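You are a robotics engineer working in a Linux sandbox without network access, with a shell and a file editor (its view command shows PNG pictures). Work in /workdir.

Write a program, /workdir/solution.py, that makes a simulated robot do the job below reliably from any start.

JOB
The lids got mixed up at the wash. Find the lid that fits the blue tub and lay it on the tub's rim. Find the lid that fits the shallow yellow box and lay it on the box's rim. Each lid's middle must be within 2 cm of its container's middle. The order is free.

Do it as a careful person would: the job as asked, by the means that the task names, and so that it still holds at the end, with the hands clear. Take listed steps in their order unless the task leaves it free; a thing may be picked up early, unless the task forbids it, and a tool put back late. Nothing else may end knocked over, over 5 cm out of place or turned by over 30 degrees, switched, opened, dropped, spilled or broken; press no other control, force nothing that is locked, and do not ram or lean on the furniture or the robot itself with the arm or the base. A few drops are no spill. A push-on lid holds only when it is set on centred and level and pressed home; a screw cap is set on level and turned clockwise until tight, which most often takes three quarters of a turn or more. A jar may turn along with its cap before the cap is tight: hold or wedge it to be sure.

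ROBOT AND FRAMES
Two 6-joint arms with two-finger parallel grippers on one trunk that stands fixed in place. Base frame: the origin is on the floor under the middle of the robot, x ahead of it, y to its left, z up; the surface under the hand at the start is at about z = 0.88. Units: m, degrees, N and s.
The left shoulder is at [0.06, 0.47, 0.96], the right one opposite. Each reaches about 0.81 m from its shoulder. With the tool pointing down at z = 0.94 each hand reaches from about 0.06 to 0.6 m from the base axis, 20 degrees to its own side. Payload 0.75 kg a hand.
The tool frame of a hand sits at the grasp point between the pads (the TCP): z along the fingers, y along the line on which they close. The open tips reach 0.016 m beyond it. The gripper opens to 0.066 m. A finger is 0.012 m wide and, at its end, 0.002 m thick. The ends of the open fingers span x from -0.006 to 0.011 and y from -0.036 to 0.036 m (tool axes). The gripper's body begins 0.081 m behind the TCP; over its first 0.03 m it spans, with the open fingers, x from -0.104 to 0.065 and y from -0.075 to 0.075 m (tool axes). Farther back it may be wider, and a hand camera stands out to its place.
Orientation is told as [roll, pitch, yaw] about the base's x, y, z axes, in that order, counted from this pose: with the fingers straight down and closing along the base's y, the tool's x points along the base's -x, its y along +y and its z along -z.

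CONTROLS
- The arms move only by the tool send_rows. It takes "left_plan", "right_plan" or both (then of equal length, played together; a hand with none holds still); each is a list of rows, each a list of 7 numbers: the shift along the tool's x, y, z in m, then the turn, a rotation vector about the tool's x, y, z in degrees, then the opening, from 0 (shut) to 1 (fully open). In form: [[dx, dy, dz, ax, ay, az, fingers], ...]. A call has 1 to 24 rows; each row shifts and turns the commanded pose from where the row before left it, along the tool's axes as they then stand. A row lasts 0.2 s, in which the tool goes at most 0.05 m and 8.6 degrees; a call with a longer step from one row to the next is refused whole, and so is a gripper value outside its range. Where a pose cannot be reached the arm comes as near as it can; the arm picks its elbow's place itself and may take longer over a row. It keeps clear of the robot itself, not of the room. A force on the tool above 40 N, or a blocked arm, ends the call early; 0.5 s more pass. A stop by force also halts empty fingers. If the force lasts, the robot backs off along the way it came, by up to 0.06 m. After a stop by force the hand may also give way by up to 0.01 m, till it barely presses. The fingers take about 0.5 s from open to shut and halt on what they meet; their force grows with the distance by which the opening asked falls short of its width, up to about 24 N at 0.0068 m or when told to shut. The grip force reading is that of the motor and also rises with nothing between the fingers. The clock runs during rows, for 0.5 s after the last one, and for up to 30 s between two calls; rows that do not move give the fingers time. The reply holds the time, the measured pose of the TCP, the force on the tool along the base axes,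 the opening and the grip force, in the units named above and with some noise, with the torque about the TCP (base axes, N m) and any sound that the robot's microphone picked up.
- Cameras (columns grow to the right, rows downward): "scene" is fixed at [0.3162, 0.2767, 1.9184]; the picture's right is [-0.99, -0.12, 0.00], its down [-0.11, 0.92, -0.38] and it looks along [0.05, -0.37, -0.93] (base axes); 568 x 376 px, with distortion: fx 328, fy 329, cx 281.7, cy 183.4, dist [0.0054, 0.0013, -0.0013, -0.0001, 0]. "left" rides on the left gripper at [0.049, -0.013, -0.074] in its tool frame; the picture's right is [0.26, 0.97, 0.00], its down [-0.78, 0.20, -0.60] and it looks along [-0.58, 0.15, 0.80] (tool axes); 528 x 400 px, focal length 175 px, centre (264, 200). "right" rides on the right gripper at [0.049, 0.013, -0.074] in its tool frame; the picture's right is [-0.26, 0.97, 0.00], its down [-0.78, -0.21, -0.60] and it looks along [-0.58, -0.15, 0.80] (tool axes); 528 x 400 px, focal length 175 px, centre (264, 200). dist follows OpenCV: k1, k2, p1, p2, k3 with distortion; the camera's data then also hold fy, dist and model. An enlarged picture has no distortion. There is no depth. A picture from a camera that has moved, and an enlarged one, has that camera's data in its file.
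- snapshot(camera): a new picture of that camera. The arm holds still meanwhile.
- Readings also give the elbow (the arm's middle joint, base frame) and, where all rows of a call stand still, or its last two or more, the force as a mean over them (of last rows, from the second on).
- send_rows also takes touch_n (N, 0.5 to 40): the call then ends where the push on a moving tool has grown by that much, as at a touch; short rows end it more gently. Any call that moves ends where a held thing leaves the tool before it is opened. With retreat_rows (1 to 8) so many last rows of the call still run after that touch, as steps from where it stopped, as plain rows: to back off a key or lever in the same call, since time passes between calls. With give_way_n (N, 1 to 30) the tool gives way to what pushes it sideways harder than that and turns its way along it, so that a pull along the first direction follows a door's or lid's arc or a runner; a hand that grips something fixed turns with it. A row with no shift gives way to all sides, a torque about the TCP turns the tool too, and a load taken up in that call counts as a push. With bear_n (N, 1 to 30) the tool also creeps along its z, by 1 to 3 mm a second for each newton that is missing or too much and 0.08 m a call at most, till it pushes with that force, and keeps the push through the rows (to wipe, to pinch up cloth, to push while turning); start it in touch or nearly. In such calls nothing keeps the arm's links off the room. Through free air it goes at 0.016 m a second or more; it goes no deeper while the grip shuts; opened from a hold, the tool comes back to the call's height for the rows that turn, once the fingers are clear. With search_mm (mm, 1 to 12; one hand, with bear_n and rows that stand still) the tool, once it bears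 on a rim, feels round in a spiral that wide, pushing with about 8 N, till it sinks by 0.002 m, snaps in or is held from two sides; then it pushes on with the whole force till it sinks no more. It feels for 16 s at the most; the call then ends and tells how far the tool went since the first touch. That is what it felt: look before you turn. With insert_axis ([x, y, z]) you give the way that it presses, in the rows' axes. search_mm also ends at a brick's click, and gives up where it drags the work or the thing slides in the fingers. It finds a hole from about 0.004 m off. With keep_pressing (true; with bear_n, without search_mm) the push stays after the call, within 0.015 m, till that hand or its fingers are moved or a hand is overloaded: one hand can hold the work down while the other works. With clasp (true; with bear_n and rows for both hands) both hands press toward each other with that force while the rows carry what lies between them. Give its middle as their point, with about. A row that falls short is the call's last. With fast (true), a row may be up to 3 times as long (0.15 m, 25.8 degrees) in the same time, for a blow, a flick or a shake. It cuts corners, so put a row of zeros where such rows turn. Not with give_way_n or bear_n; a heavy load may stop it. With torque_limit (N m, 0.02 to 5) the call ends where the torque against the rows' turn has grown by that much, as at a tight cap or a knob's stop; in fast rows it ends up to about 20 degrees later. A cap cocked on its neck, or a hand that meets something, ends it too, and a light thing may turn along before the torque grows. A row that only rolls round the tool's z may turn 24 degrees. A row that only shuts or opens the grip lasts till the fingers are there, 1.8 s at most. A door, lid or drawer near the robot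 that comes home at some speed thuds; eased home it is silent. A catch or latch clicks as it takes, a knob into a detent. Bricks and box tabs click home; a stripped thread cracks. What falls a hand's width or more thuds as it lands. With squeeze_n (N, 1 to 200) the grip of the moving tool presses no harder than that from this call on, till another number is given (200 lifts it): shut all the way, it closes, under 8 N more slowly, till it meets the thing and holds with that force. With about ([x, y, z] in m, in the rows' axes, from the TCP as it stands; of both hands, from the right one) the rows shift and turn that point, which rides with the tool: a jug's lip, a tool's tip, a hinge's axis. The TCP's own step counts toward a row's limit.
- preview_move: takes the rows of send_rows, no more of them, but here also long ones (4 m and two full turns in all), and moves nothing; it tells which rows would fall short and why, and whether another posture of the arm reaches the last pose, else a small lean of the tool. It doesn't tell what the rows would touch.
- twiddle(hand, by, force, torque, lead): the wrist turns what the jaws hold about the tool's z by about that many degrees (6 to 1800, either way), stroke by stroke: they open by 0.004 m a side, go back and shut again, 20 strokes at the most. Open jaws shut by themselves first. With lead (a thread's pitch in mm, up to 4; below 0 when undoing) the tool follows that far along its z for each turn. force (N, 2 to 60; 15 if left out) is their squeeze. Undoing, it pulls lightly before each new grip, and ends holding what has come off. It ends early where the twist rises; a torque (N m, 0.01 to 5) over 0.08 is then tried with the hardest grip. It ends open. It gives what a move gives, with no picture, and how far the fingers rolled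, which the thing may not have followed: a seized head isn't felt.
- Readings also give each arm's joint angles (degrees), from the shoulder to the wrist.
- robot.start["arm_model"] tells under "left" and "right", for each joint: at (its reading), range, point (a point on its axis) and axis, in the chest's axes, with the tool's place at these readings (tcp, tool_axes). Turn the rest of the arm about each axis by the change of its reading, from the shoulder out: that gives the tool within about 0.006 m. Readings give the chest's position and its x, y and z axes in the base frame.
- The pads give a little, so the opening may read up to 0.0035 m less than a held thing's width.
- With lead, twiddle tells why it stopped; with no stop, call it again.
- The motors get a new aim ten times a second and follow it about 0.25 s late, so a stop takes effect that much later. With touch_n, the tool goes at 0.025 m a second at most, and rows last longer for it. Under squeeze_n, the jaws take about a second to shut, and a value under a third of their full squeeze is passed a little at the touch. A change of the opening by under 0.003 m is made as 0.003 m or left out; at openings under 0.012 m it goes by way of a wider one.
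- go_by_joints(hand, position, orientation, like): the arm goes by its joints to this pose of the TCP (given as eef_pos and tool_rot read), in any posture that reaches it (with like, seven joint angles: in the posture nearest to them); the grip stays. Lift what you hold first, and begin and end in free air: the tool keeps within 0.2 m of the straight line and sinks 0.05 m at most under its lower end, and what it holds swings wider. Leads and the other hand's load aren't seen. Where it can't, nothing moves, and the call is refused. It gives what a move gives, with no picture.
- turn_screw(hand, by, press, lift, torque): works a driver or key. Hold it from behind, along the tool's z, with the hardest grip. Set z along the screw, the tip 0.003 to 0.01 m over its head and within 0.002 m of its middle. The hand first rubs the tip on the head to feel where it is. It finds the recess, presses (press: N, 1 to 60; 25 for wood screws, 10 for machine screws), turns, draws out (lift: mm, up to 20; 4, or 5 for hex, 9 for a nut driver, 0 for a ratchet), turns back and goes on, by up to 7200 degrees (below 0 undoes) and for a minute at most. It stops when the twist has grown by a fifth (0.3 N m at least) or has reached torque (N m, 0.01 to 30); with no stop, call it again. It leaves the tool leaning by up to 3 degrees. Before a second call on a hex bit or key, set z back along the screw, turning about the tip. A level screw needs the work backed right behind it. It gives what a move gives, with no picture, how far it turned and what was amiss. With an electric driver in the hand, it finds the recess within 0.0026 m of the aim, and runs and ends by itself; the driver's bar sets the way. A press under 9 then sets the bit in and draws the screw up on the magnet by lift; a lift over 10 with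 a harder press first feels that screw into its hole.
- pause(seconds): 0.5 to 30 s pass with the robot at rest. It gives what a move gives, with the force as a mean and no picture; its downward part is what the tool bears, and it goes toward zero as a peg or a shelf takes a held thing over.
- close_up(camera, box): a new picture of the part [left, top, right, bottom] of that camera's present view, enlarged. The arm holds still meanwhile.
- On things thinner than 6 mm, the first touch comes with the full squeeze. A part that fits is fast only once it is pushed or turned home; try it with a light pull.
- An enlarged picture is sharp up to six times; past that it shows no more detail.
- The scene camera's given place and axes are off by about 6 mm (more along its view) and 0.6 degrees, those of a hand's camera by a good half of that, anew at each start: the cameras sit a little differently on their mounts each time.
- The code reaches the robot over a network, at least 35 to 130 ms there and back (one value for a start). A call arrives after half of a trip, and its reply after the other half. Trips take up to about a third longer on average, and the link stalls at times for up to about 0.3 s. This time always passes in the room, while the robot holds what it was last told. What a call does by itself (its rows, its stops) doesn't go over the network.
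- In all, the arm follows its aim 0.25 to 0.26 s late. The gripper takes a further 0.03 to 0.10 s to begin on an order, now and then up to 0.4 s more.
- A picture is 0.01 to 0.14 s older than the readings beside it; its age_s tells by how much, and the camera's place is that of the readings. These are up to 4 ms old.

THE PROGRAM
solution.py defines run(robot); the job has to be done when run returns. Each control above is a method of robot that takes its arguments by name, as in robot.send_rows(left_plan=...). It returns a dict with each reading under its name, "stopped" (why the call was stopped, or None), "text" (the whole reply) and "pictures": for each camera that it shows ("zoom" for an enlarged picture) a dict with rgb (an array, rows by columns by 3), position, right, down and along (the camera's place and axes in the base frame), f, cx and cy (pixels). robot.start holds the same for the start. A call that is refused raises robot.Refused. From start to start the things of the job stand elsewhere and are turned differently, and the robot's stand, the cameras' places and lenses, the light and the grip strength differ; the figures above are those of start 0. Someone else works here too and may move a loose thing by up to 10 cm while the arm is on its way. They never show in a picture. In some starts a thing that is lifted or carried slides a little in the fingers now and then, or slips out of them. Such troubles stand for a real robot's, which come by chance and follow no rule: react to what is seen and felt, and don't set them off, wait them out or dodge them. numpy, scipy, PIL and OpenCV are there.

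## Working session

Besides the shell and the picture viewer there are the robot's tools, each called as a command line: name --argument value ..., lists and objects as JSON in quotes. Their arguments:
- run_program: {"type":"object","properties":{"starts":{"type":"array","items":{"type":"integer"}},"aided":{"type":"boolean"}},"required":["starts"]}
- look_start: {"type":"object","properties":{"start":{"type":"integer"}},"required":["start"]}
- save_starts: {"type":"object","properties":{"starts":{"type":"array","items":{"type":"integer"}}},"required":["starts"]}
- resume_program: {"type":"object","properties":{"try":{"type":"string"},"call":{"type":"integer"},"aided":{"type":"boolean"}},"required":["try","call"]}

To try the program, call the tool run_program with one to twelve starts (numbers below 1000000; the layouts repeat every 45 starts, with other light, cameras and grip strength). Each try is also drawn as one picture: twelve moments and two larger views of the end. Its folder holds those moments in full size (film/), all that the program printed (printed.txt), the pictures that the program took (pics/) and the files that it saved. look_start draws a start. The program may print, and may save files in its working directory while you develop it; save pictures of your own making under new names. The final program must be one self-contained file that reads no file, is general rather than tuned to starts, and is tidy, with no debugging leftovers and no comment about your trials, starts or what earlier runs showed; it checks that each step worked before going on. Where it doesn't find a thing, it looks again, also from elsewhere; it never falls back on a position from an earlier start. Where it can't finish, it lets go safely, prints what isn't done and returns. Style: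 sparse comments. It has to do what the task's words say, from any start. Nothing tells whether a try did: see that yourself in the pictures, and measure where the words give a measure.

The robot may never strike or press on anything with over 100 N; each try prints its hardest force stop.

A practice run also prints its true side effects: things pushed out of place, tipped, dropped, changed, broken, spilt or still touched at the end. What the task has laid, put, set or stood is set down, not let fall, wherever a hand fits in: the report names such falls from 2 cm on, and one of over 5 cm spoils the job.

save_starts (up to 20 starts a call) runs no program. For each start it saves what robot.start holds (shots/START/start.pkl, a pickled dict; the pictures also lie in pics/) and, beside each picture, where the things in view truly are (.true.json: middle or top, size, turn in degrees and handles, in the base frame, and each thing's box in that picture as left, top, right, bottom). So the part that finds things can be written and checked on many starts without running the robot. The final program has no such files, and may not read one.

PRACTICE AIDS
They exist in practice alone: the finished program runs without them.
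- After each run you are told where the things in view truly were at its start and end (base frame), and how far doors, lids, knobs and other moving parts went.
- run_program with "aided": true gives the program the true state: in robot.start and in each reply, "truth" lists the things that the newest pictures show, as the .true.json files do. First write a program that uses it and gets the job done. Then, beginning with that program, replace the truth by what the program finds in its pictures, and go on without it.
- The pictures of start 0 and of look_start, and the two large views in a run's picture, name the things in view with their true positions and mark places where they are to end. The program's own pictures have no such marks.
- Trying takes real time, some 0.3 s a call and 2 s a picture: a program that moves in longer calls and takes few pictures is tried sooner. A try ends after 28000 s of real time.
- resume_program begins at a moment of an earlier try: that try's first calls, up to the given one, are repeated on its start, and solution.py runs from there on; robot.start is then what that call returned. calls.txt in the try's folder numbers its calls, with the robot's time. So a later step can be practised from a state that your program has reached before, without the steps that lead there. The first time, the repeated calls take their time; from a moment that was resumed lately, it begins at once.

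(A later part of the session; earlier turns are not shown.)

```bash
cd /workdir; cat dev/d_see.py
```

```text
# Corners round one finger in the tool frame, with y counted from its pad.
FINGER = np.array([(-0.008, -0.002, 0.02), (-0.008, 0.005, 0.02), (0.013, -0.002, 0.02), (0.013, 0.005, 0.02),
                   (0.022, 0.035, -0.03), (0.022, 0.07, -0.05), (-0.03, 0.07, -0.075), (-0.03, -0.002, -0.075)])


def colour_cast(rgb):
    """Channel gains that make the greyish parts of a picture grey, and the level at which it burns out."""
    pixels = rgb[::4, ::4].reshape(-1, 3) + 1
    white = max(225, np.percentile(pixels.min(axis=1), 99))
    pixels = pixels[(pixels.max(axis=1) < white - 10) & (pixels.max(axis=1) > 70)]
    gains = np.ones(3)
    for limit in (1.6, 1.35, 1.25):
        grey = pixels[(pixels * gains).max(axis=1) < limit * (pixels * gains).min(axis=1)]
        if len(grey) > 300:
            gains = np.median(grey[:, 1:2] / grey, axis=0)
    return gains, white


class View:
    """A picture with its camera."""

    def __init__(self, picture, cast=None):
        axes = np.stack([picture['right'], picture['down'], picture['along']], axis=1)
        self.pose = Pose(np.array(picture['position'], float), Rotation.from_matrix(axes).as_matrix())
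        self.focal = np.array([picture['f'], picture.get('fy', picture['f'])])
        self.centre = np.array([picture['cx'], picture['cy']])
        self.dist = picture.get('dist', np.zeros(5))
        rgb = np.asarray(picture['rgb'], np.float32)
        self.size = np.array(rgb.shape[1::-1])
        self.cast = gains, white = cast or colour_cast(rgb)
        unburnt = np.clip((white - 5 - rgb) / 35, 0, 1)
        self.rgb = (rgb * (1 + unburnt * (gains - 1))).astype(np.float32)
        self.free = np.pad(np.ones(self.size[::-1] - 4, np.uint8), 2)

    def project(self, points):
        local = (points - self.pose.p) @ self.pose.R
        x, y = np.moveaxis(local[..., :2] / np.maximum(local[..., 2:], 1e-3), -1, 0)
        k1, k2, p1, p2, k3 = self.dist
        r = np.minimum(x * x + y * y, 2)
        gain = 1 + r * (k1 + r * (k2 + r * k3)) + 2 * (p1 * y + p2 * x)
        return np.stack([x * gain + p2 * r, y * gain + p1 * r], axis=-1) * self.focal + self.centre - 0.5

    def shows(self, pixels):
        column, row = np.moveaxis(np.clip(pixels + 0.5, 0, self.size - 1).astype(int), -1, 0)
        return self.free[row, column] > 0

    def hide_fingers(self, tool, width):
        for sign in (-1, 1):
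            corners = self.project(tool.apply((FINGER + [0, width / 2, 0]) * [1, sign, 1]))
            cv2.fillConvexPoly(self.free, cv2.convexHull(corners.astype(np.int32)), 0)


def sample(image, pixels):
    return cv2.remap(image, pixels.astype(np.float32), None, cv2.INTER_LINEAR, borderMode=cv2.BORDER_REPLICATE)


def tint(rgb, colour):
    """How clearly pixels have the colour, from 0 to 1."""
    r, g, b = np.moveaxis(rgb, -1, 0)
    excess = 0.96 * b - np.maximum(r, g) + 2 if colour == 'blue' else g - b - 1.2 * np.abs(r - g)
    return np.clip((excess - 7) / (0.12 * rgb.max(axis=-1) + 3), 0, 1)


def outline(thing, inset=0.0, depth=0.0, count=120):
    """Points round a level rectangle in the thing's frame, and the outward direction at each."""
    points, outward = [], []
    for side in range(4):
        R = rot_z(90 * side)
        along = np.linspace(-1, 1, count) * (thing.half(side + 1) - inset - 0.007)
        points.append(R[:, 0] * (thing.half(side) - inset) + np.outer(along, R[:, 1]) - UP * depth)
        outward.append(np.tile(R[:, 0], (count, 1)))
    return np.concatenate(points), np.concatenate(outward)


def sighted_through(thing, points, eye):
    """Whether the lines from points to an eye, all in the thing's frame, cross its top."""
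    share = points[:, 2] / (points[:, 2] - eye[2] + 1e-9)
    crossing = points + share[:, None] * (eye - points)
    return (share > -0.05) & (share < 1) & np.all(np.abs(crossing[:, :2]) < [thing.half(0), thing.half(1)], axis=1)


def visible_edges(thing, pose, view, cover):
    """The thing's edges that face the camera and are not hidden under cover."""
    eye = pose.inverse().apply(view.pose.p)
    parts = [outline(thing)]
    points, outward = outline(thing, depth=thing.height)
    facing = np.sum((eye - points) * outward, axis=1) > 0
    parts.append((points[facing], outward[facing]))
    if thing.hollow:
        parts.append(outline(thing, WALL))
        points, outward = outline(thing, WALL, thing.height - WALL)
        open_to_view = sighted_through(thing, points, eye)
        parts.append((points[open_to_view], outward[open_to_view]))
    points, outward = (np.concatenate(part) for part in zip(*parts))
    pixels = view.project(pose.apply(points))
    keep = view.shows(pixels)
    if cover:
        to_cover = cover.pose.inverse()
        keep &= ~sighted_through(cover, (to_cover @ pose).apply(points), to_cover.apply(view.pose.p))
    spacing = np.linalg.norm(np.diff(pixels, axis=0, append=pixels[-1:]), axis=1)
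    run = np.cumsum(keep * ndimage.median_filter(spacing, 3))
    picked = np.unique(np.searchsorted(run, np.linspace(0, run[-1], 240)[1:-1]))
    return points[picked], outward[picked]


def edge_steps(view, thing, pose, points, outward, span):
    """Search across each edge point for sharp steps with the thing's colour on their inner side.

    Returns the search directions, the steps' offsets and weights, and the colour just inside each point.
    """
    pixels = view.project(pose.apply(points))
    tangents = view.project(pose.apply(points + 0.001 * np.cross(UP, outward))) - pixels
    tangents /= np.linalg.norm(tangents, axis=1, keepdims=True) + 1e-9
    normals = tangents[:, ::-1] * [1, -1]

    def inside(others):
        return np.sum((pixels - view.project(pose.apply(others))) * normals, axis=1)

    normals *= np.sign(inside(points * [0.5, 0.5, 0]))[:, None]
    offsets = np.arange(-span - 45, span + 6)
    lines = pixels[:, None] + normals[:, None] * offsets[:, None]
    rgb = np.mean([sample(view.rgb, lines + tangents[:, None] * k) for k in (-3, -1.5, 0, 1.5, 3)], axis=0)
    slope = ndimage.gaussian_filter1d(rgb, 0.7, axis=1, order=1)
    sharp = np.linalg.norm(slope - ndimage.median_filter(slope, (1, 13, 1)), axis=2)
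    strength = np.clip((sharp - 1.5) / (sharp + 3), 0, 1)
    glare = 0.6 * np.clip((rgb.min(axis=2) - view.cast[1] + 35) / 15, 0, 1)
    colour = np.roll(ndimage.maximum_filter1d(np.maximum(tint(rgb, thing.colour), glare), 3, axis=1), 3, axis=1)
    before, after = np.roll(sharp, 1, axis=1), np.roll(sharp, -1, axis=1)
    weights = strength * (0.1 + 0.9 * colour) * (sharp > before) * (sharp >= after)
    if not thing.hollow:
        # A lid's top is plain: steps with further steps inside them belong to something else.
        top = points * [1, 1, 0]
        clutter = np.cumsum(np.maximum(strength - 0.25, 0), axis=1)
        near, far = (np.take_along_axis(clutter, np.clip(np.arange(len(offsets)) - back.astype(int)[:, None], 0, None), 1)
                     for back in (np.clip(inside(top), 0, 15) + 4, np.clip(inside(top - 0.04 * outward), 4, 45)))
        weights *= 0.2 + 0.8 * np.exp(-1.5 * np.maximum(near - far, 0))
    weights *= (np.abs(offsets) <= span) & view.shows(lines)
    peaks = offsets + 0.5 * (before - after) / np.minimum(before + after - 2 * sharp, -1e-6)
    best = np.argsort(-weights, axis=1)[:, :4 + span // 15]
    return normals, np.take_along_axis(peaks, best, 1), np.take_along_axis(weights, best, 1), colour[:, span + 45]


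@dataclass
class Fit:
    """score is about the share of the outline that lies on edges; support leaves out where it seems hidden."""
    u: np.ndarray
    pose: Pose
    score: float
    support: float

    @property
    def good(self):
        return self.score > 0.17 and self.support > 0.42


@dataclass
class Leeway:
    """How a pose may be off: standard deviations of shifts, and of turns about a pivot."""
    pivot: np.ndarray
    shifts: np.ndarray
    degrees: tuple

    def moved(self, pose, u):
        R = turn(np.radians(self.degrees) * u[3:])
        return Pose(self.pivot + R @ (pose.p - self.pivot) + u[:3] @ self.shifts, R @ pose.R)


def match(view, thing, guess, leeway, cover, base, blurs, span=None):
    """Distinct fits near guess moved by base, best first, from random draws of edge steps."""
    noise = 2.5
    pose = leeway.moved(guess, base)
    points, outward = visible_edges(thing, pose, view, cover)
    if len(points) < 20:
        return []
    nudged = [leeway.moved(guess, base + 0.01 * axis) for axis in np.eye(6)]
    pixels = view.project(pose.apply(points))
    rates = np.stack([view.project(other.apply(points)) - pixels for other in nudged], axis=2) / 0.01
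    span = span or int(np.clip(2.5 * np.percentile(np.linalg.norm(rates, axis=2), 80), 8, 110))
    normals, peaks, weights, colour = edge_steps(view, thing, pose, points, outward, span)
    rates = np.einsum('ni,nik->nk', normals, rates)
    likely = np.exp(-0.5 * peaks ** 2 / (2 * np.sum(rates ** 2, axis=1, keepdims=True) + 4))
    chances = (likely * weights ** 2).ravel() + 1e-12
    drawn = np.random.default_rng(0).choice(len(chances), (60 + 8 * span, 6), p=chances / chances.sum())
    rows = rates[drawn // peaks.shape[1]]
    trials = rows.transpose(0, 2, 1) @ np.linalg.solve(rows @ rows.transpose(0, 2, 1) + 2 * np.eye(6),
                                                       peaks.ravel()[drawn][..., None])
    trials = base + np.vstack([np.zeros(6), trials[..., 0]])
    for blur in blurs:
        misses = (peaks - ((trials - base) @ rates.T)[..., None]).astype(np.float32)
        pulls = weights * np.exp(-0.5 * np.minimum((misses / blur) ** 2, 50))
        nearest = pulls.argmax(axis=2)[..., None]
        miss, pull = (np.take_along_axis(values, nearest, 2)[..., 0] for values in (misses, pulls))
        weighted = pull[:, None] * rates.T / noise ** 2
        information = weighted @ rates + np.eye(6)
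        trials = trials + np.linalg.solve(information, weighted @ miss[..., None] - trials[..., None])[..., 0]
    scores = pull.sum(axis=1) / (len(points) + 20) - 0.007 * np.sum(trials ** 2, axis=1)
    fits = []
    for k in np.argsort(-scores)[:100]:
        if all(np.abs(rates @ (trials[k] - other.u)).mean() > 2.5 for other in fits):
            support = pull[k].sum() / (0.1 + 0.9 * colour).sum()
            fits.append(Fit(trials[k], leeway.moved(guess, trials[k]), scores[k], support))
    return fits


def fit(view, thing, guess, leeway, cover=None):
    """The pose near a guess at which the thing's edges best match the picture."""
    fits = match(view, thing, guess, leeway, cover, np.zeros(6), (6, 4, 3, 3))
    for count, span, blurs in (8, 20, (4, 3, 2, 2)), (4, 10, (2, 1.5, 1.5)), (3, 6, (1.5, 1.2, 1, 1)):
        fits = [new for old in fits[:count] for new in match(view, thing, guess, leeway, cover, old.u, blurs, span)[:1]]
        fits.sort(key=lambda result: -result.score)
    return fits[0] if fits else Fit(np.zeros(6), guess, 0, 0)


def sight_leeway(view, pose, across, height, tilt, yaw):
    """Leeway of a pose seen from above, where a change of height runs along the line of sight."""
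    sight = view.pose.p - pose.p
    return Leeway(pose.p, np.array([[across, 0, 0], [0, across, 0], sight / sight[2] * height]), (tilt, tilt, yaw))


def sightings(view, thing, count=3):
    """Rough level poses of the best rectangles of the thing's colour and size anywhere within reach."""
    cell = 0.003
    grid = np.stack(np.meshgrid(np.arange(0.12, 0.9, cell), np.arange(-0.8, 0.8, cell), 0), axis=-1)[:, :, 0]
    radius = int(thing.length / cell * 0.65)
    around = np.stack(np.meshgrid(*[np.arange(-radius, radius + 1) * cell] * 2, 0), axis=-1)[:, :, 0]
    best = np.zeros(grid.shape[:2] + (3,))
    for z in TABLE + np.array([0.01, 0.07, 0.13, 0.19]):
        pixels = view.project(grid + UP * z)
        rgb = cv2.GaussianBlur(sample(view.rgb, pixels), (0, 0), 0.8)
        colour = (tint(rgb, thing.colour) * view.shows(pixels)).astype(np.float32)
        # Slopes are squared as complex numbers, so that opposite ones add up and crossing ones cancel.
        slopes = np.sum((np.gradient(rgb, axis=1) + 1j * np.gradient(rgb, axis=0)) ** 2, axis=2)
        slopes *= cv2.dilate(colour, np.ones((3, 3))) / (np.abs(slopes) + 150)
        for yaw in range(0, 180, 6):
            beyond = np.abs(around @ rot_z(yaw))[..., :2] - [thing.half(0), thing.half(1)]
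            border = np.exp(-0.5 * (beyond.max(axis=2) / 0.004) ** 2)
            border *= np.sign(beyond[..., 0] - beyond[..., 1]) / border.sum()
            body = (beyond.max(axis=2) < 0) * 1.0
            edges = cv2.filter2D((slopes * np.exp(-2j * np.radians(yaw))).real.astype(np.float32), -1, border)
            score = edges * np.sqrt(np.maximum(cv2.filter2D(colour, -1, body / body.sum()), 0))
            better = score > best[..., 0]
            best[better] = np.stack(np.broadcast_arrays(score[better], z, yaw), axis=1)
    poses = []
    while len(poses) < count and best[..., 0].max() > 0.08:
        at = np.unravel_index(best[..., 0].argmax(), grid.shape[:2])
        pose = Pose(grid[at] + UP * best[at][1], rot_z(best[at][2]))
        poses.append(pose)
        for z in np.unique(best[..., 1]):
            spot = pose.p + (view.pose.p - pose.p) * (z - pose.p[2]) / (view.pose.p[2] - pose.p[2])
            best[(best[..., 1] == z) & (np.linalg.norm((grid - spot)[..., :2], axis=2) < 0.5 * thing.width), 0] = 0
    return poses



def share_in_view(view, thing, pose):
    """How much of the outline is in the picture with room to spare, with weight on the worst side."""
    sides = view.shows(view.project(pose.apply(outline(thing, -0.012, count=12)[0]))).reshape(4, -1).mean(axis=1)
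    return (sides.mean() + sides.min()) / 2


class Scene:
    """The fixed camera."""

    def __init__(self, robot):
        self.robot = robot
        self.shift = np.zeros(3)
        self.whole = None

    def view(self, picture, cast=None):
        return View({**picture, 'position': picture['position'] + self.shift}, cast)

    def overview(self):
        self.whole = self.view(self.robot.snapshot(camera='scene')['pictures']['scene'])
        return self.whole

    def zoom(self, thing, pose):
        pixels = self.whole.project(pose.apply(outline(thing, -0.06, count=2)[0]))
        box = np.clip([pixels.min(axis=0), pixels.max(axis=0)], 0, self.whole.size).astype(int)
        if np.min(box[1] - box[0]) < 25:
            return self.overview()
        reply = self.robot.close_up(camera='scene', box=box.ravel().tolist())
        return self.view(reply['pictures']['zoom'], self.whole.cast)

    def locate(self, thing, guess, *spreads, pivot=None, cover=None):
        view = self.zoom(thing, guess)
        return fit(view, thing, guess, sight_leeway(view, pivot or guess, *spreads), cover)

    def along_sight(self, pose, rise):
        sight = self.whole.pose.p - pose.p
        return pose + sight / sight[2] * rise
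```

```bash
cd /workdir; cat dev/e_job.py; cat dev/z_log.py; cat dev/lg.sh
```

```text
ROUNDS = 4
CENTRED = 0.007
TOLERANCE = 0.016


class Job:
    def __init__(self, robot):
        self.robot = robot
        self.mishaps = (Trouble, robot.Refused)
        readings = dict(robot.start)
        self.arms = [Arm(robot, side, readings) for side in ('left', 'right')]
        self.scene = Scene(robot)
        containers = [Thing('blue tub', 'blue', 0.14, 0.1, 0.056, True),
                      Thing('yellow box', 'yellow', 0.22, 0.15, 0.031, True)]
        self.pairs = [(container, lid_for(container)) for container in containers]
        self.laid = set()

    @property
    def things(self):
        return [thing for pair in self.pairs for thing in pair if thing.pose]

    @property
    def height(self):
        """The height for carrying."""
        return max([thing.pose.p[2] for thing in self.things], default=TABLE + 0.15) + CARRY_RISE

    def hand_view(self, arm):
        view = View(self.robot.snapshot(camera=arm.side)['pictures'][arm.side])
        view.hide_fingers(arm.pose, arm.width)
        return view

    def spots(self, thing, thorough):
        """Places that may hold a thing of this colour and size, each with a picture of it."""
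        for spot in sightings(self.scene.overview(), thing):
            yield self.scene.zoom(thing, spot), spot
        for arm, y in itertools.product(self.arms, (0.35, 0.08)) if thorough else ():
            arm.swing_to(watch_pose(arm, np.array([0.47, -arm.sign * y, TABLE])), 1)
            view = self.hand_view(arm)
            arm.park()
            for spot in sightings(view, thing, 2):
                yield view, spot

    def search(self, container, lid, thorough):
        """Find the two separate things that best fit the shapes of a container and its lid."""
        fits = {container: [], lid: []}
        for view, spot in self.spots(container, thorough):
            for thing, quarter in itertools.product(fits, (0, 90)):
                result = fit(view, thing, slewed(spot, quarter), sight_leeway(view, spot, 0.018, 0.06, 0, 6))
                fits[thing] += [result] if result.good else []

        def apart(a, b):
            level = self.scene.along_sight(a.pose, b.pose.p[2] - a.pose.p[2])
            return level.gap(b.pose)[0] > 0.75 * container.width

        choices = [(a, b) for a in fits[container] for b in fits[lid] if apart(a, b)]
        if not choices:
            raise Trouble(f'the {container.name} and its lid are not both in sight')
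        for thing, result in zip(fits, max(choices, key=lambda pair: pair[0].score + pair[1].score)):
            closer = self.scene.locate(thing, result.pose, 0.02, 0.03, 0, 4)
            thing.pose = closer.pose if closer.good else result.pose
        if not container.raised:
            self.ground(container)
        for thing in fits:
            thing.stand = thing.pose + -UP * thing.depth if thing.raised else None

    def ground(self, container):
        """Put a container on the table. The first time, part of its miss is laid to the camera's height."""
        if not self.scene.shift.any():
            self.scene.shift = UP * 0.6 * (TABLE + container.height - container.pose.p[2])
            for thing in self.things:
                thing.pose += self.scene.shift
        container.pose = self.scene.along_sight(container.pose, TABLE + container.height - container.pose.p[2])

    def lookout(self, arm, bend, thing, start, pitches=(0,)):
        """A pose near start and as high from which the hand's camera sees the thing well, and how well."""
        view = self.hand_view(arm)
        across = rot_z(heading(start.R[:, 2]))[:, 1]
        options = []
        for pitch, x, y in itertools.product(pitches, *[np.linspace(-0.12, 0.12, 13)] * 2):
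            pose = Pose(start.p + [x, y, 0], turn(np.radians(pitch) * across) @ start.R)
            share = share_in_view(view, thing, arm.pose @ pose.inverse() @ thing.pose)
            options.append((share - 0.004 * pitch - 2 * np.hypot(x, y), pose, share))
        for _, pose, share in sorted(options, key=lambda option: -option[0]):
            if arm.path_slack([pose, start], bend) > 2:
                return pose, share
        return start, 0

    def survey(self, arm, thing, shift, degrees, behind=0.0):
        """The tool's pose as the hand's camera tells it from a thing, or None."""
        leeway = Leeway(arm.pose.apply([0, 0, -behind]), np.eye(3) * shift, (degrees,) * 3)
        result = fit(self.hand_view(arm), thing, arm.pose @ arm.tool.inverse() @ thing.pose, leeway)
        return thing.pose @ result.pose.inverse() @ arm.pose if result.good else None

    def approach(self, arm, bend, thing, start, pitches=(0,)):
        """Swing over a thing, place the tool by it, and go to start."""
        arm.swing_to(self.lookout(arm, bend, thing, start, pitches)[0], bend)
        tool = self.survey(arm, thing, 0.02, 3, arm.hand)
        if not tool:
            raise Trouble(f'the {thing.name} is not where it was seen')
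        arm.tool = tool
        arm.move(start)

    def let_go(self, arm, opening=1.0):
        """Opening lowers the under finger, and the lid's edge with it."""
        arm.set_jaws(opening, 5)
        arm.move(backed_off(arm.tool), 0.01)
        arm.move(carried(arm.tool, self.height))

    def take(self, grasp, lid):
        arm, take = grasp.arm, take_pose(lid, grasp.grip)
        ready = backed_off(take)
        self.approach(arm, grasp.bend, lid, aloft(ready, self.height), (0, 10, 20, 30))
        arm.reach(ready + UP * SURVEY_RISE)
        arm.tool = self.survey(arm, lid, 0.005, 1.5, arm.hand) or arm.tool
        arm.reach(ready)
        try:
            for _ in range(3):
                arm.reach(take, 0.01)
                arm.set_jaws(0.25, 4)
                arm.set_jaws(0)
                if FLANGE + 0.001 < arm.width < LID_THICKNESS + 0.004:
                    return
                # The pads have caught the thin flange or nothing, so the tool is further back than it seemed.
                arm.set_jaws(1, 5)
                arm.tool = backed_off(arm.tool, 0.008)
            raise Trouble(f'the pinch does not catch the {lid.name}')
        except self.mishaps:
            self.let_go(arm)
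            raise

    def check_hold(self, arm, lid, grip, across, height, degrees):
        """Place the tool by the scene camera's view of the lid that it holds, if there is such a view."""
        if arm.width < FLANGE / 2:
            raise Trouble(f'the {lid.name} has slipped out')
        result = self.scene.locate(lid, arm.tool @ grip.inverse(), across, height, degrees, 2 * degrees, pivot=arm.tool)
        if result.good:
            arm.tool = result.pose @ grip
        return result.good

    def seen_in_place(self, container, lid, pose):
        """Whether the scene camera sees the container where it was, past a lid at pose."""
        return self.scene.locate(container, container.pose, 0.001, 0, 0, 1, cover=replace(lid, pose=pose)).good

    def aim(self, grasp, container, lid):
        """Place the held lid and the container relative to each other."""
        arm, grip = grasp.arm, grasp.grip
        above = carried(lay_pose(container, lid, grip, grasp.side, grasp.end) @ grip, self.height)
        lookout, share = self.lookout(arm, grasp.bend, container, above)
        arm.move(above)
        arm.move(lookout)
        held = self.check_hold(arm, lid, grip, 0.02, 0.02, 4)
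        if held and self.seen_in_place(container, lid, arm.tool @ grip.inverse()):
            # From above, height shows only as size, so a full view from the side gets half the say.
            tool = share > 0.75 and self.survey(arm, container, 0.007, 2)
            if tool:
                arm.tool = self.scene.along_sight(arm.tool, np.clip(tool.p[2] - arm.tool.p[2], -0.025, 0.025) / 2)
            return
        tool = self.survey(arm, container, 0.02, 3)
        if not tool or held and tool.gap(arm.tool)[0] > 0.03:
            raise Trouble(f'the {container.name} is not where it was seen')
        if held:
            container.pose = (arm.tool @ tool.inverse() @ container.pose).levelled()
        else:
            arm.tool = tool

    def lower(self, arm, lid, grip, pose):
        """Bring the held lid down to just above a pose; pressing on would shove what it is laid on."""
        give = pose @ grip
        arm.move(carried(give, self.height))
        for rise in (0.045, 0.02):
            arm.move(give + UP * rise, rise / 2)
            self.check_hold(arm, lid, grip, 0.008, 0, 1.5)
        arm.move(give + UP * 0.005, 0.006)
        self.check_hold(arm, lid, grip, 0.004, 0, 1)
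        distance, angle = arm.tool.gap(give + UP * 0.005)
        if distance > 0.012 or angle > 8:
            raise Trouble(f'the {lid.name} does not get to its place')

    def bring(self, container, lid):
        """Carry a lid to its container's rim, or else back to where it was."""
        others = [thing for thing in self.things if thing not in (container, lid)]
        grasp = plan_grasp(self.arms, lid, container, others, self.height)
        if not grasp:
            raise Trouble(f'no hand can take the {lid.name} to the rim')
        arm, grip = grasp.arm, grasp.grip
        self.take(grasp, lid)
        take, error = arm.tool, arm.error
        try:
            arm.move(take + UP * 0.02, 0.01)
            arm.move(carried(take, self.height))
            self.aim(grasp, container, lid)
            laid = lay_pose(container, lid, grip, grasp.side, grasp.end)
            self.lower(arm, lid, grip, laid)
            if not (self.seen_in_place(container, lid, laid) or self.survey(arm, container, 0.004, 1.5)):
                raise Trouble(f'the {container.name} is no longer under its lid')
        except self.mishaps:
            with suppress(*self.mishaps):
                arm.move(carried(arm.tool, self.height))
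                if arm.width > FLANGE / 2:
                    arm.error = error
                    self.lower(arm, lid, grip, take @ grip.inverse())
            self.let_go(arm)
            raise
        lid.pose = laid.levelled().at_height(container.pose.p[2] + LID_THICKNESS)
        self.laid.add(lid)
        self.let_go(arm, 0.55 if laid.tilt < 5 else 1)

    def check_lid(self, container, lid):
        """Measure a laid lid afresh, if the scene camera sees it."""
        guess = lid.pose.at_height(container.pose.p[2] + LID_THICKNESS - 0.002)
        result = self.scene.locate(lid, guess, 0.012, 0.002, 2, 7)
        if result.good:
            lid.pose = result.pose.levelled()
        return result.good

    def push(self, container, lid):
        """Push the lid's most overhanging edge home with shut fingers."""
        offset = container.pose.inverse().apply(lid.pose.p)[:2]
        side = int(np.argmax([*offset, *-offset]))
        outward = container.pose.R @ rot_z(90 * side)[:, 0]

        def way_left():
            return (lid.pose.p - container.pose.p) @ outward

        edge = lid.pose.at_height(container.pose.p[2] + 0.002).p + outward * lid.half(side)
        push = plan_push(self.arms, edge + outward * PUSH_GAP, edge - outward * way_left(), self.things)
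        if not push:
            raise Trouble(f'no hand can push the {lid.name} further')
        arm, above = push.arm, push.start + UP * PUSH_RISE
        self.approach(arm, push.bend, lid, above)
        arm.set_jaws(0)
        try:
            arm.reach(push.start, 0.02)
            stroke = PUSH_GAP + way_left() - 0.005
            for _ in range(4):
                arm.move(arm.tool + -outward * stroke, 0.005)
                lid.pose += -outward * min(stroke, way_left())
                if not self.check_lid(container, lid) or way_left() < 0.002:
                    break
                stroke = way_left()
        finally:
            arm.move(push.start, 0.015)
            arm.move(above)

    def withdraw(self):
        for arm in self.arms:
            if not arm.parked:
                if arm.tool.p[2] < self.height + SWING_RISE - 0.01:
                    with suppress(*self.mishaps):
                        arm.move(arm.tool.at_height(self.height + SWING_RISE))
                arm.park()
                arm.set_jaws(1)

    def miss(self, container, lid):
        """How far a laid lid's middle is from its container's."""
        self.withdraw()
        if self.check_lid(container, lid):
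            # Little of a covered container shows, so it takes clear signs to believe that it has moved.
            view = self.scene.zoom(container, container.pose)
            stayed, moved = (fit(view, container, container.pose, sight_leeway(view, container.pose, *spreads), lid)
                             for spreads in ((0.002, 0, 0, 1), (0.015, 0, 0, 5)))
            if moved.score > max(0.4, stayed.score + 0.2):
                container.pose = moved.pose
        else:
            arm = min(self.arms, key=lambda arm: arm.sign * lid.pose.p[1])
            arm.swing_to(watch_pose(arm, lid.pose.p), 1)
            if not self.survey(arm, lid, 0.02, 3, arm.hand):
                self.laid.discard(lid)
                raise Trouble(f'the {lid.name} is not seen on the rim')
        return np.linalg.norm((lid.pose.p - container.pose.p)[:2])

    def attempt(self, container, lid, thorough):
        self.withdraw()
        if lid not in self.laid:
            self.search(container, lid, thorough)
            for other in self.pairs:
                if not other[0].pose:
                    with suppress(Trouble):
                        self.search(*other, False)
            self.bring(container, lid)
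        for _ in range(3):
            if self.miss(container, lid) < CENTRED:
                break
            self.push(container, lid)

    def unfinished(self):
        left = []
        for container, lid in self.pairs:
            with suppress(*self.mishaps):
                if lid in self.laid and self.miss(container, lid) < TOLERANCE:
                    continue
            left.append((container, lid))
        return left


def run(robot):
    job = Job(robot)
    left = job.pairs
    for attempts in range(ROUNDS):
        for container, lid in left:
            try:
                job.attempt(container, lid, attempts > 0)
            except job.mishaps as mishap:
                print(f'{container.name}: {mishap}')
        left = job.unfinished()
        if not left:
            break
    with suppress(*job.mishaps):
        job.withdraw()
    for container, _ in left:
        print(f'Not done: the lid does not lie centred on the {container.name}.')


# ---- development logging (not part of the final program) ----
import pickle, builtins, traceback, sys
_f = open('log.txt', 'w')
def plog(*a): builtins.print(*a, file=_f, flush=True)
np.set_printoptions(precision=1, suppress=True, linewidth=160)
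LOG = []; TRUTH = {}; STATE = {}
TN = {'blue tub': 'blue tub', 'lid of the blue tub': 'blue tub lid', 'yellow box': 'yellow food box', 'lid of the yellow box': 'yellow food box lid'}
def _stack(n=2):
    return '/'.join(f.name for f in traceback.extract_stack()[:-n] if f.name in dir(Job) and not f.name.startswith('_'))
def _tp(n):
    x = TRUTH.get(TN[n])
    return x and Pose(np.array([*x['centre'][:2], x['centre'][2] + x['size'][2] / 2]), rot_z(x['yaw'] + (90 if 'yellow' in n else 0)))
def _rel(col):
    c, l = [_tp(n) for n in TN if col in n]
    if not c or not l: return ''
    d = c.inverse() @ l; x = TRUTH[[v for v in TN.values() if col in v][1]]
    return 'rel %s y%.0f t%s c %s' % ((d.p * 1000).round(), (d.yaw + 90) % 180 - 90, x.get('tilt'), (c.p * 1000).round())
class Spy:
    def __init__(s, robot): s._r = robot; s.start = robot.start; s.Refused = robot.Refused; s._see(robot.start)
    def _see(s, rep):
        for x in rep.get('truth') or []:
            o = TRUTH.get(x['name'])
            if o is not None and 'pen' not in x['name'] and 'tub lid' not in x['name'] and 'box lid' not in x['name'] and np.linalg.norm(np.subtract(o['centre'], x['centre'])) > 0.006: plog('CHANGED', x['name'], o['centre'], x['centre'], STATE.get('t'))
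            TRUTH[x['name']] = x
        STATE.update({k: v for k, v in rep.items() if k == 't' or k.startswith(('left_', 'right_'))})
    def __getattr__(s, n):
        def call(**k):
            try: rep = getattr(s._r, n)(**k)
            except s._r.Refused as e:
                plog('REFUSED', n, _stack(), str(e)[:300]); raise
            s._see(rep)
            if rep.get('stopped') or any('out of reach' in key for key in rep): plog('NOTE', _stack(), rep.get('stopped'), [(a, str(b)[:80]) for a, b in rep.items() if 'reach' in a], STATE.get('t'))
            for key, v in rep.items():
                if 'sound' in key or 'hear' in key: plog('SOUND', _stack(), v)
            if n in ('snapshot', 'close_up'):
                pic = dict(list(rep['pictures'].values())[0]); pic['rgb'] = cv2.imencode('.png', pic['rgb'])[1]
                LOG.append(dict(tag=_stack(), pic=pic, truth=dict(TRUTH), rd=dict(STATE), fits=[]))
            return rep
        return call
_fit = fit
def fit(view, thing, guess, leeway, cover=None):
    r = _fit(view, thing, guess, leeway, cover); T = _tp(thing.name)
    LOG[-1]['fits'].append(dict(name=thing.name, guess=(guess.p, guess.R), pose=(r.pose.p, r.pose.R), score=r.score, support=r.support, leeway=(leeway.pivot, leeway.shifts, leeway.degrees), cam=view.pose.p, cast=view.cast, believed=thing.pose and (thing.pose.p, thing.pose.R)))
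    if 'search' not in _stack(1): plog('  #%d %s %s s%.2f u%.2f%s  moved %s %.1f' % (len(LOG) - 1, _stack(1).replace('attempt/','').replace('bring/','').replace('centre/',''), thing.name[:3] + thing.colour[0], r.score, r.support, '' if r.good else ' BAD', (r.pose.p - guess.p) * 1000, guess.gap(r.pose)[1]),
         '' if T is None else 'err %s' % ((r.pose.p - T.p) * 1000).round(), _rel(thing.colour) if 'check_hold' in _stack(1) or 'miss' in _stack(1) or 'check_lid' in _stack(1) else '')
    return r
_jaws = Arm.set_jaws
def set_jaws(self, opening, rows=1):
    _jaws(self, opening, rows)
    if opening == 0: plog('  shut', _stack(), self.side, 'w', self.width, 'E', self.error.p * 1000, '%.1f' % np.degrees(np.linalg.norm(turn_vector(self.error.R))), 't', STATE['t'])
Arm.set_jaws = set_jaws
_run = run
def print(*a): plog('PRINT', *a); builtins.print(*a)
def run(robot):
    try: _run(Spy(robot))
    except BaseException:
        plog(traceback.format_exc()); raise
    finally:
        plog('END', STATE.get('t'), _rel('blue'), '|', _rel('yellow'))
        pickle.dump(LOG, open('log.pkl', 'wb'))
#!/bin/bash
# compact log view: lg.sh run [grep-pattern]
sed 's/ c \[[^]]*\]//g; s/  */ /g; s/\. / /g; s/\.\]/]/g; s/moved/m/; s/check_hold/ch/; s/\[ /[/g' /workdir/runs/$1/log.txt | grep -E "${2:-.}" | cut -c1-150
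```

```bash
cd /workdir; for r in 016_start93 016_start95 016_start103 016_start56 016_start46 016_start47; do echo == $r; dev/lg.sh $r "BAD|PRINT|NOTE|REFUSED|CHANGED|SOUND|shut take|shut attempt/bring|END"; done
```

```text
== 016_start93
 shut attempt/bring/take left w 0.0068 E [-26.8 9 -5.9] 6.5 t 38.4
 shut attempt/bring/take right w 0.0068 E [-5 -7.2 -2 ] 2.8 t 107.7
END 156.4 rel [-1 1 4] y-1 t0 | rel [3 0 4] y0 t0
== 016_start95
 shut attempt/bring/take left w 0.0069 E [-5.1 -18 17.3] 5.8 t 37.2
 shut attempt/bring/take right w 0.0069 E [-1.7 3.9 1.6] 3.0 t 110.9
END 157.8 rel [3 -1 4] y1 t0 | rel [0 0 4] y-2 t0
== 016_start103
 shut attempt/bring/take left w 0.0069 E [8.1 11.9 -28.6] 3.6 t 33.7
 shut attempt/bring/take right w 0.0069 E [-20.1 -4.4 -5.5] 1.9 t 102.4
END 153.3 rel [2 -2 4] y-1 t0 | rel [-4 0 4] y0 t0
== 016_start56
 shut attempt/bring/take left w 0.007 E [13 -13 -0.2] 1.9 t 39.3
 shut attempt/bring/take right w 0.007 E [13.7 3.6 8.2] 2.6 t 117.2
END 164.0 rel [2 2 4] y-1 t0 | rel [-4 1 4] y0 t0
== 016_start46
 shut attempt/bring/take left w 0.007 E [3.7 1.3 -1.4] 1.3 t 40.3
 shut attempt/bring/take right w 0.007 E [-3.8 -0.5 12.2] 3.1 t 122.0
END 164.7 rel [-3 1 4] y0 t0 | rel [-1 0 4] y0 t0
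== 016_start47
NOTE attempt/withdraw None [('left hand out of reach, approached as far as the arm can', 'row 2 (row 2: joint 5 at its end (1 is at the shoulder); sho
 shut attempt/bring/take left w 0.0066 E [14.7 1.1 5.8] 3.9 t 35.6
 shut attempt/bring/take right w 0.0068 E [9.6 -4.7 0.5] 1.8 t 109.2
END 154.4 rel [2 1 6] y2 t2 | rel [-2 -1 4] y1 t0
```

```bash
cd /workdir; dev/lg.sh 016_start93; cat runs/016_start93/calls.txt | head -40; ls runs/016_start93
```

```text
 #13 take/approach/survey lidb s0.66 u0.75 m [28.3 -18.8 16.6] 6.2 err [25 -14 17] 
 #14 take/survey lidb s0.60 u0.69 m [3.4 -14.4 -15.3] 2.8 err [12 -26 9] 
 shut attempt/bring/take left w 0.0068 E [-26.8 9 -5.9] 6.5 t 38.4
 #16 aim/ch lidb s0.68 u0.80 m [-30 -6.6 31 ] 5.9 err [-3 4 5] rel [-109 -11 214] y-4 t5
 #17 aim/seen_in_place blub s0.62 u0.70 m [-0.1 0 0 ] 0.1 err [-4 3 0] 
 #18 aim/survey blub s0.53 u0.69 m [2.3 2.9 -6.7] 1.6 err [15 11 -33] 
 #19 lower/ch lidb s0.61 u0.74 m [9.7 10.7 -3.1] 3.4 err [-2 5 14] rel [-39 13 43] y3 t10
 #20 lower/ch lidb s0.57 u0.65 m [-0.3 -0.7 -0.3] 0.5 err [-4 4 13] rel [-29 -2 22] y0 t8
 #21 lower/ch lidb s0.59 u0.69 m [2.9 1 0.3] 0.3 err [-2 5 12] rel [-29 1 12] y0 t7
 #22 seen_in_place blub s0.60 u0.68 m [-0.4 -0.1 0 ] 0.1 err [-4 3 0] 
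 #23 miss/check_lid lidb s0.82 u0.89 m [2.9 0.1 -0.2] 0.9 err [-4 3 -1] rel [-30 3 7] y0 t2
 #24 miss blub s0.60 u0.69 m [-0.2 -0 0 ] 0.1 err [-4 3 0] rel [-30 3 7] y0 t2
 #24 miss blub s0.61 u0.69 m [-0.1 -0 0 ] 0.2 err [-4 3 0] rel [-30 3 7] y0 t2
 #26 push/approach/survey lidb s0.62 u0.75 m [26.9 12.4 5.6] 8.0 err [23 15 4] 
 shut attempt/push left w 0.0 E [12.7 -17.6 -3.1] 8.0 t 70.4
 #27 push/check_lid lidb s0.35 u0.49 m [-2.5 1.9 -0.7] 0.9 err [-4 3 1] rel [-3 1 4] y-1 t0
 #28 push/check_lid lidb s0.37 u0.52 m [-0.3 0.9 -0.7] 0.7 err [-4 4 1] rel [-1 1 4] y-1 t0
 #29 miss/check_lid lidb s0.73 u0.79 m [0.3 -0.3 -0.8] 0.8 err [-4 3 1] rel [-1 1 4] y-1 t0
 #30 miss blub s0.82 u0.90 m [-0.4 -0.3 0 ] 0.1 err [-4 3 0] rel [-1 1 4] y-1 t0
 #30 miss blub s0.82 u0.89 m [-0.4 -0.4 0 ] 0.1 err [-4 3 0] rel [-1 1 4] y-1 t0
 #38 take/approach/survey lidy s0.55 u0.63 m [3.5 -4.7 10.6] 2.8 err [1 -2 13] 
 #39 take/survey lidy s0.62 u0.70 m [8 0.5 1 ] 1.1 err [7 1 15] 
 shut attempt/bring/take right w 0.0068 E [-5 -7.2 -2 ] 2.8 t 107.7
 #41 aim/ch lidy s0.69 u0.81 m [-9.1 8.7 6.1] 3.2 err [-2 3 4] rel [52 -164 112] y2 t3
 #42 aim/seen_in_place yely s0.63 u0.69 m [-0 0.1 0 ] 0.0 err [-2 3 0] 
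 #43 lower/ch lidy s0.58 u0.71 m [3.1 -7.4 0.5] 1.4 err [-2 5 5] rel [10 -27 46] y-1 t3
 #44 lower/ch lidy s0.55 u0.74 m [0.3 -0.8 -0.4] 0.4 err [-2 4 5] rel [0 -33 20] y0 t4
 #45 lower/ch lidy s0.57 u0.74 m [0.3 -1.4 0.2] 0.3 err [-2 4 5] rel [3 -29 9] y-1 t3
 #46 seen_in_place yely s0.62 u0.68 m [-0.2 -0.5 0 ] 0.1 err [-2 2 0] 
 #47 miss/check_lid lidy s0.64 u0.79 m [1.5 -4.4 -0.8] 1.4 err [-3 1 -1] rel [3 -29 6] y-1 t2
 #48 miss yely s0.58 u0.65 m [-0.2 -0.3 0 ] 0.0 err [-2 2 0] rel [3 -29 6] y-1 t2
 #48 miss yely s0.58 u0.66 m [-0.2 -0.3 0 ] 0.0 err [-2 2 0] rel [3 -29 6] y-1 t2
 #50 push/approach/survey lidy s0.63 u0.74 m [4 -10.3 -1.8] 1.8 err [1 -9 -3] 
 shut attempt/push right w 0.0 E [6.1 7 -1.3] 1.8 t 140.0
 #51 push/check_lid lidy s0.40 u0.53 m [-3.9 1.8 0.9] 1.0 err [-2 3 1] rel [3 -4 6] y0 t2
 #52 push/check_lid lidy s0.47 u0.64 m [-1.5 0.3 -0.3] 0.8 err [-2 2 1] rel [2 -1 4] y0 t0
 #53 miss/check_lid lidy s0.78 u0.86 m [0.6 -0.1 -0.4] 0.6 err [-3 3 1] rel [3 0 4] y0 t0
 #54 miss yely s0.59 u0.64 m [-0.7 -1.3 0 ] 0.3 err [-3 1 0] rel [3 0 4] y0 t0
 #54 miss yely s0.59 u0.64 m [-1.5 -1.3 0 ] 0.2 err [-3 1 0] rel [3 0 4] y0 t0
 #55 unfinished/miss/check_lid lidb s0.73 u0.79 m [-0.1 0 -0.7] 0.9 err [-4 3 1] rel [-1 1 4] y-1 t0
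 #56 unfinished/miss blub s0.82 u0.90 m [-0.4 -0.3 0 ] 0.1 err [-4 3 0] rel [-1 1 4] y-1 t0
 #56 unfinished/miss blub s0.82 u0.89 m [-0.4 -0.4 0 ] 0.1 err [-4 3 0] rel [-1 1 4] y-1 t0
 #57 unfinished/miss/check_lid lidy s0.77 u0.86 m [0.1 -0 -0.4] 0.6 err [-3 3 1] rel [3 0 4] y0 t0
 #58 unfinished/miss yely s0.59 u0.64 m [-0.9 -1.3 0 ] 0.3 err [-3 1 0] rel [3 0 4] y0 t0
 #58 unfinished/miss yely s0.70 u0.76 m [-1.8 -1.3 0 ] 0.1 err [-4 1 0] rel [3 0 4] y0 t0
END 156.4 rel [-1 1 4] y-1 t0 | rel [3 0 4] y0 t0
1 1.0 s send_rows
2 2.7 s go_by_joints
3 3.6 s send_rows
4 4.6 s send_rows
5 7.1 s go_by_joints
6 7.9 s send_rows
7 8.0 s snapshot
8 9.5 s close_up
9 10.6 s close_up
10 11.9 s close_up
11 13.3 s close_up
12 13.6 s close_up
13 13.9 s snapshot
14 15.5 s close_up
15 16.8 s close_up
16 18.1 s close_up
17 19.5 s close_up
18 19.8 s close_up
19 20.6 s snapshot
20 25.9 s go_by_joints
21 26.0 s snapshot
22 28.0 s send_rows
23 29.2 s send_rows
24 29.4 s snapshot
25 30.8 s send_rows
26 31.6 s send_rows
27 32.4 s send_rows
28 33.3 s send_rows
29 34.9 s send_rows
30 35.8 s send_rows
31 37.4 s send_rows
32 38.4 s send_rows
33 39.6 s send_rows
34 40.9 s send_rows
35 41.0 s snapshot
36 45.1 s send_rows
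37 46.4 s send_rows
38 46.5 s close_up
39 46.8 s close_up
40 47.0 s snapshot
calls.txt
film
film.png
log.pkl
log.txt
pics
printed.txt
solution.py
```

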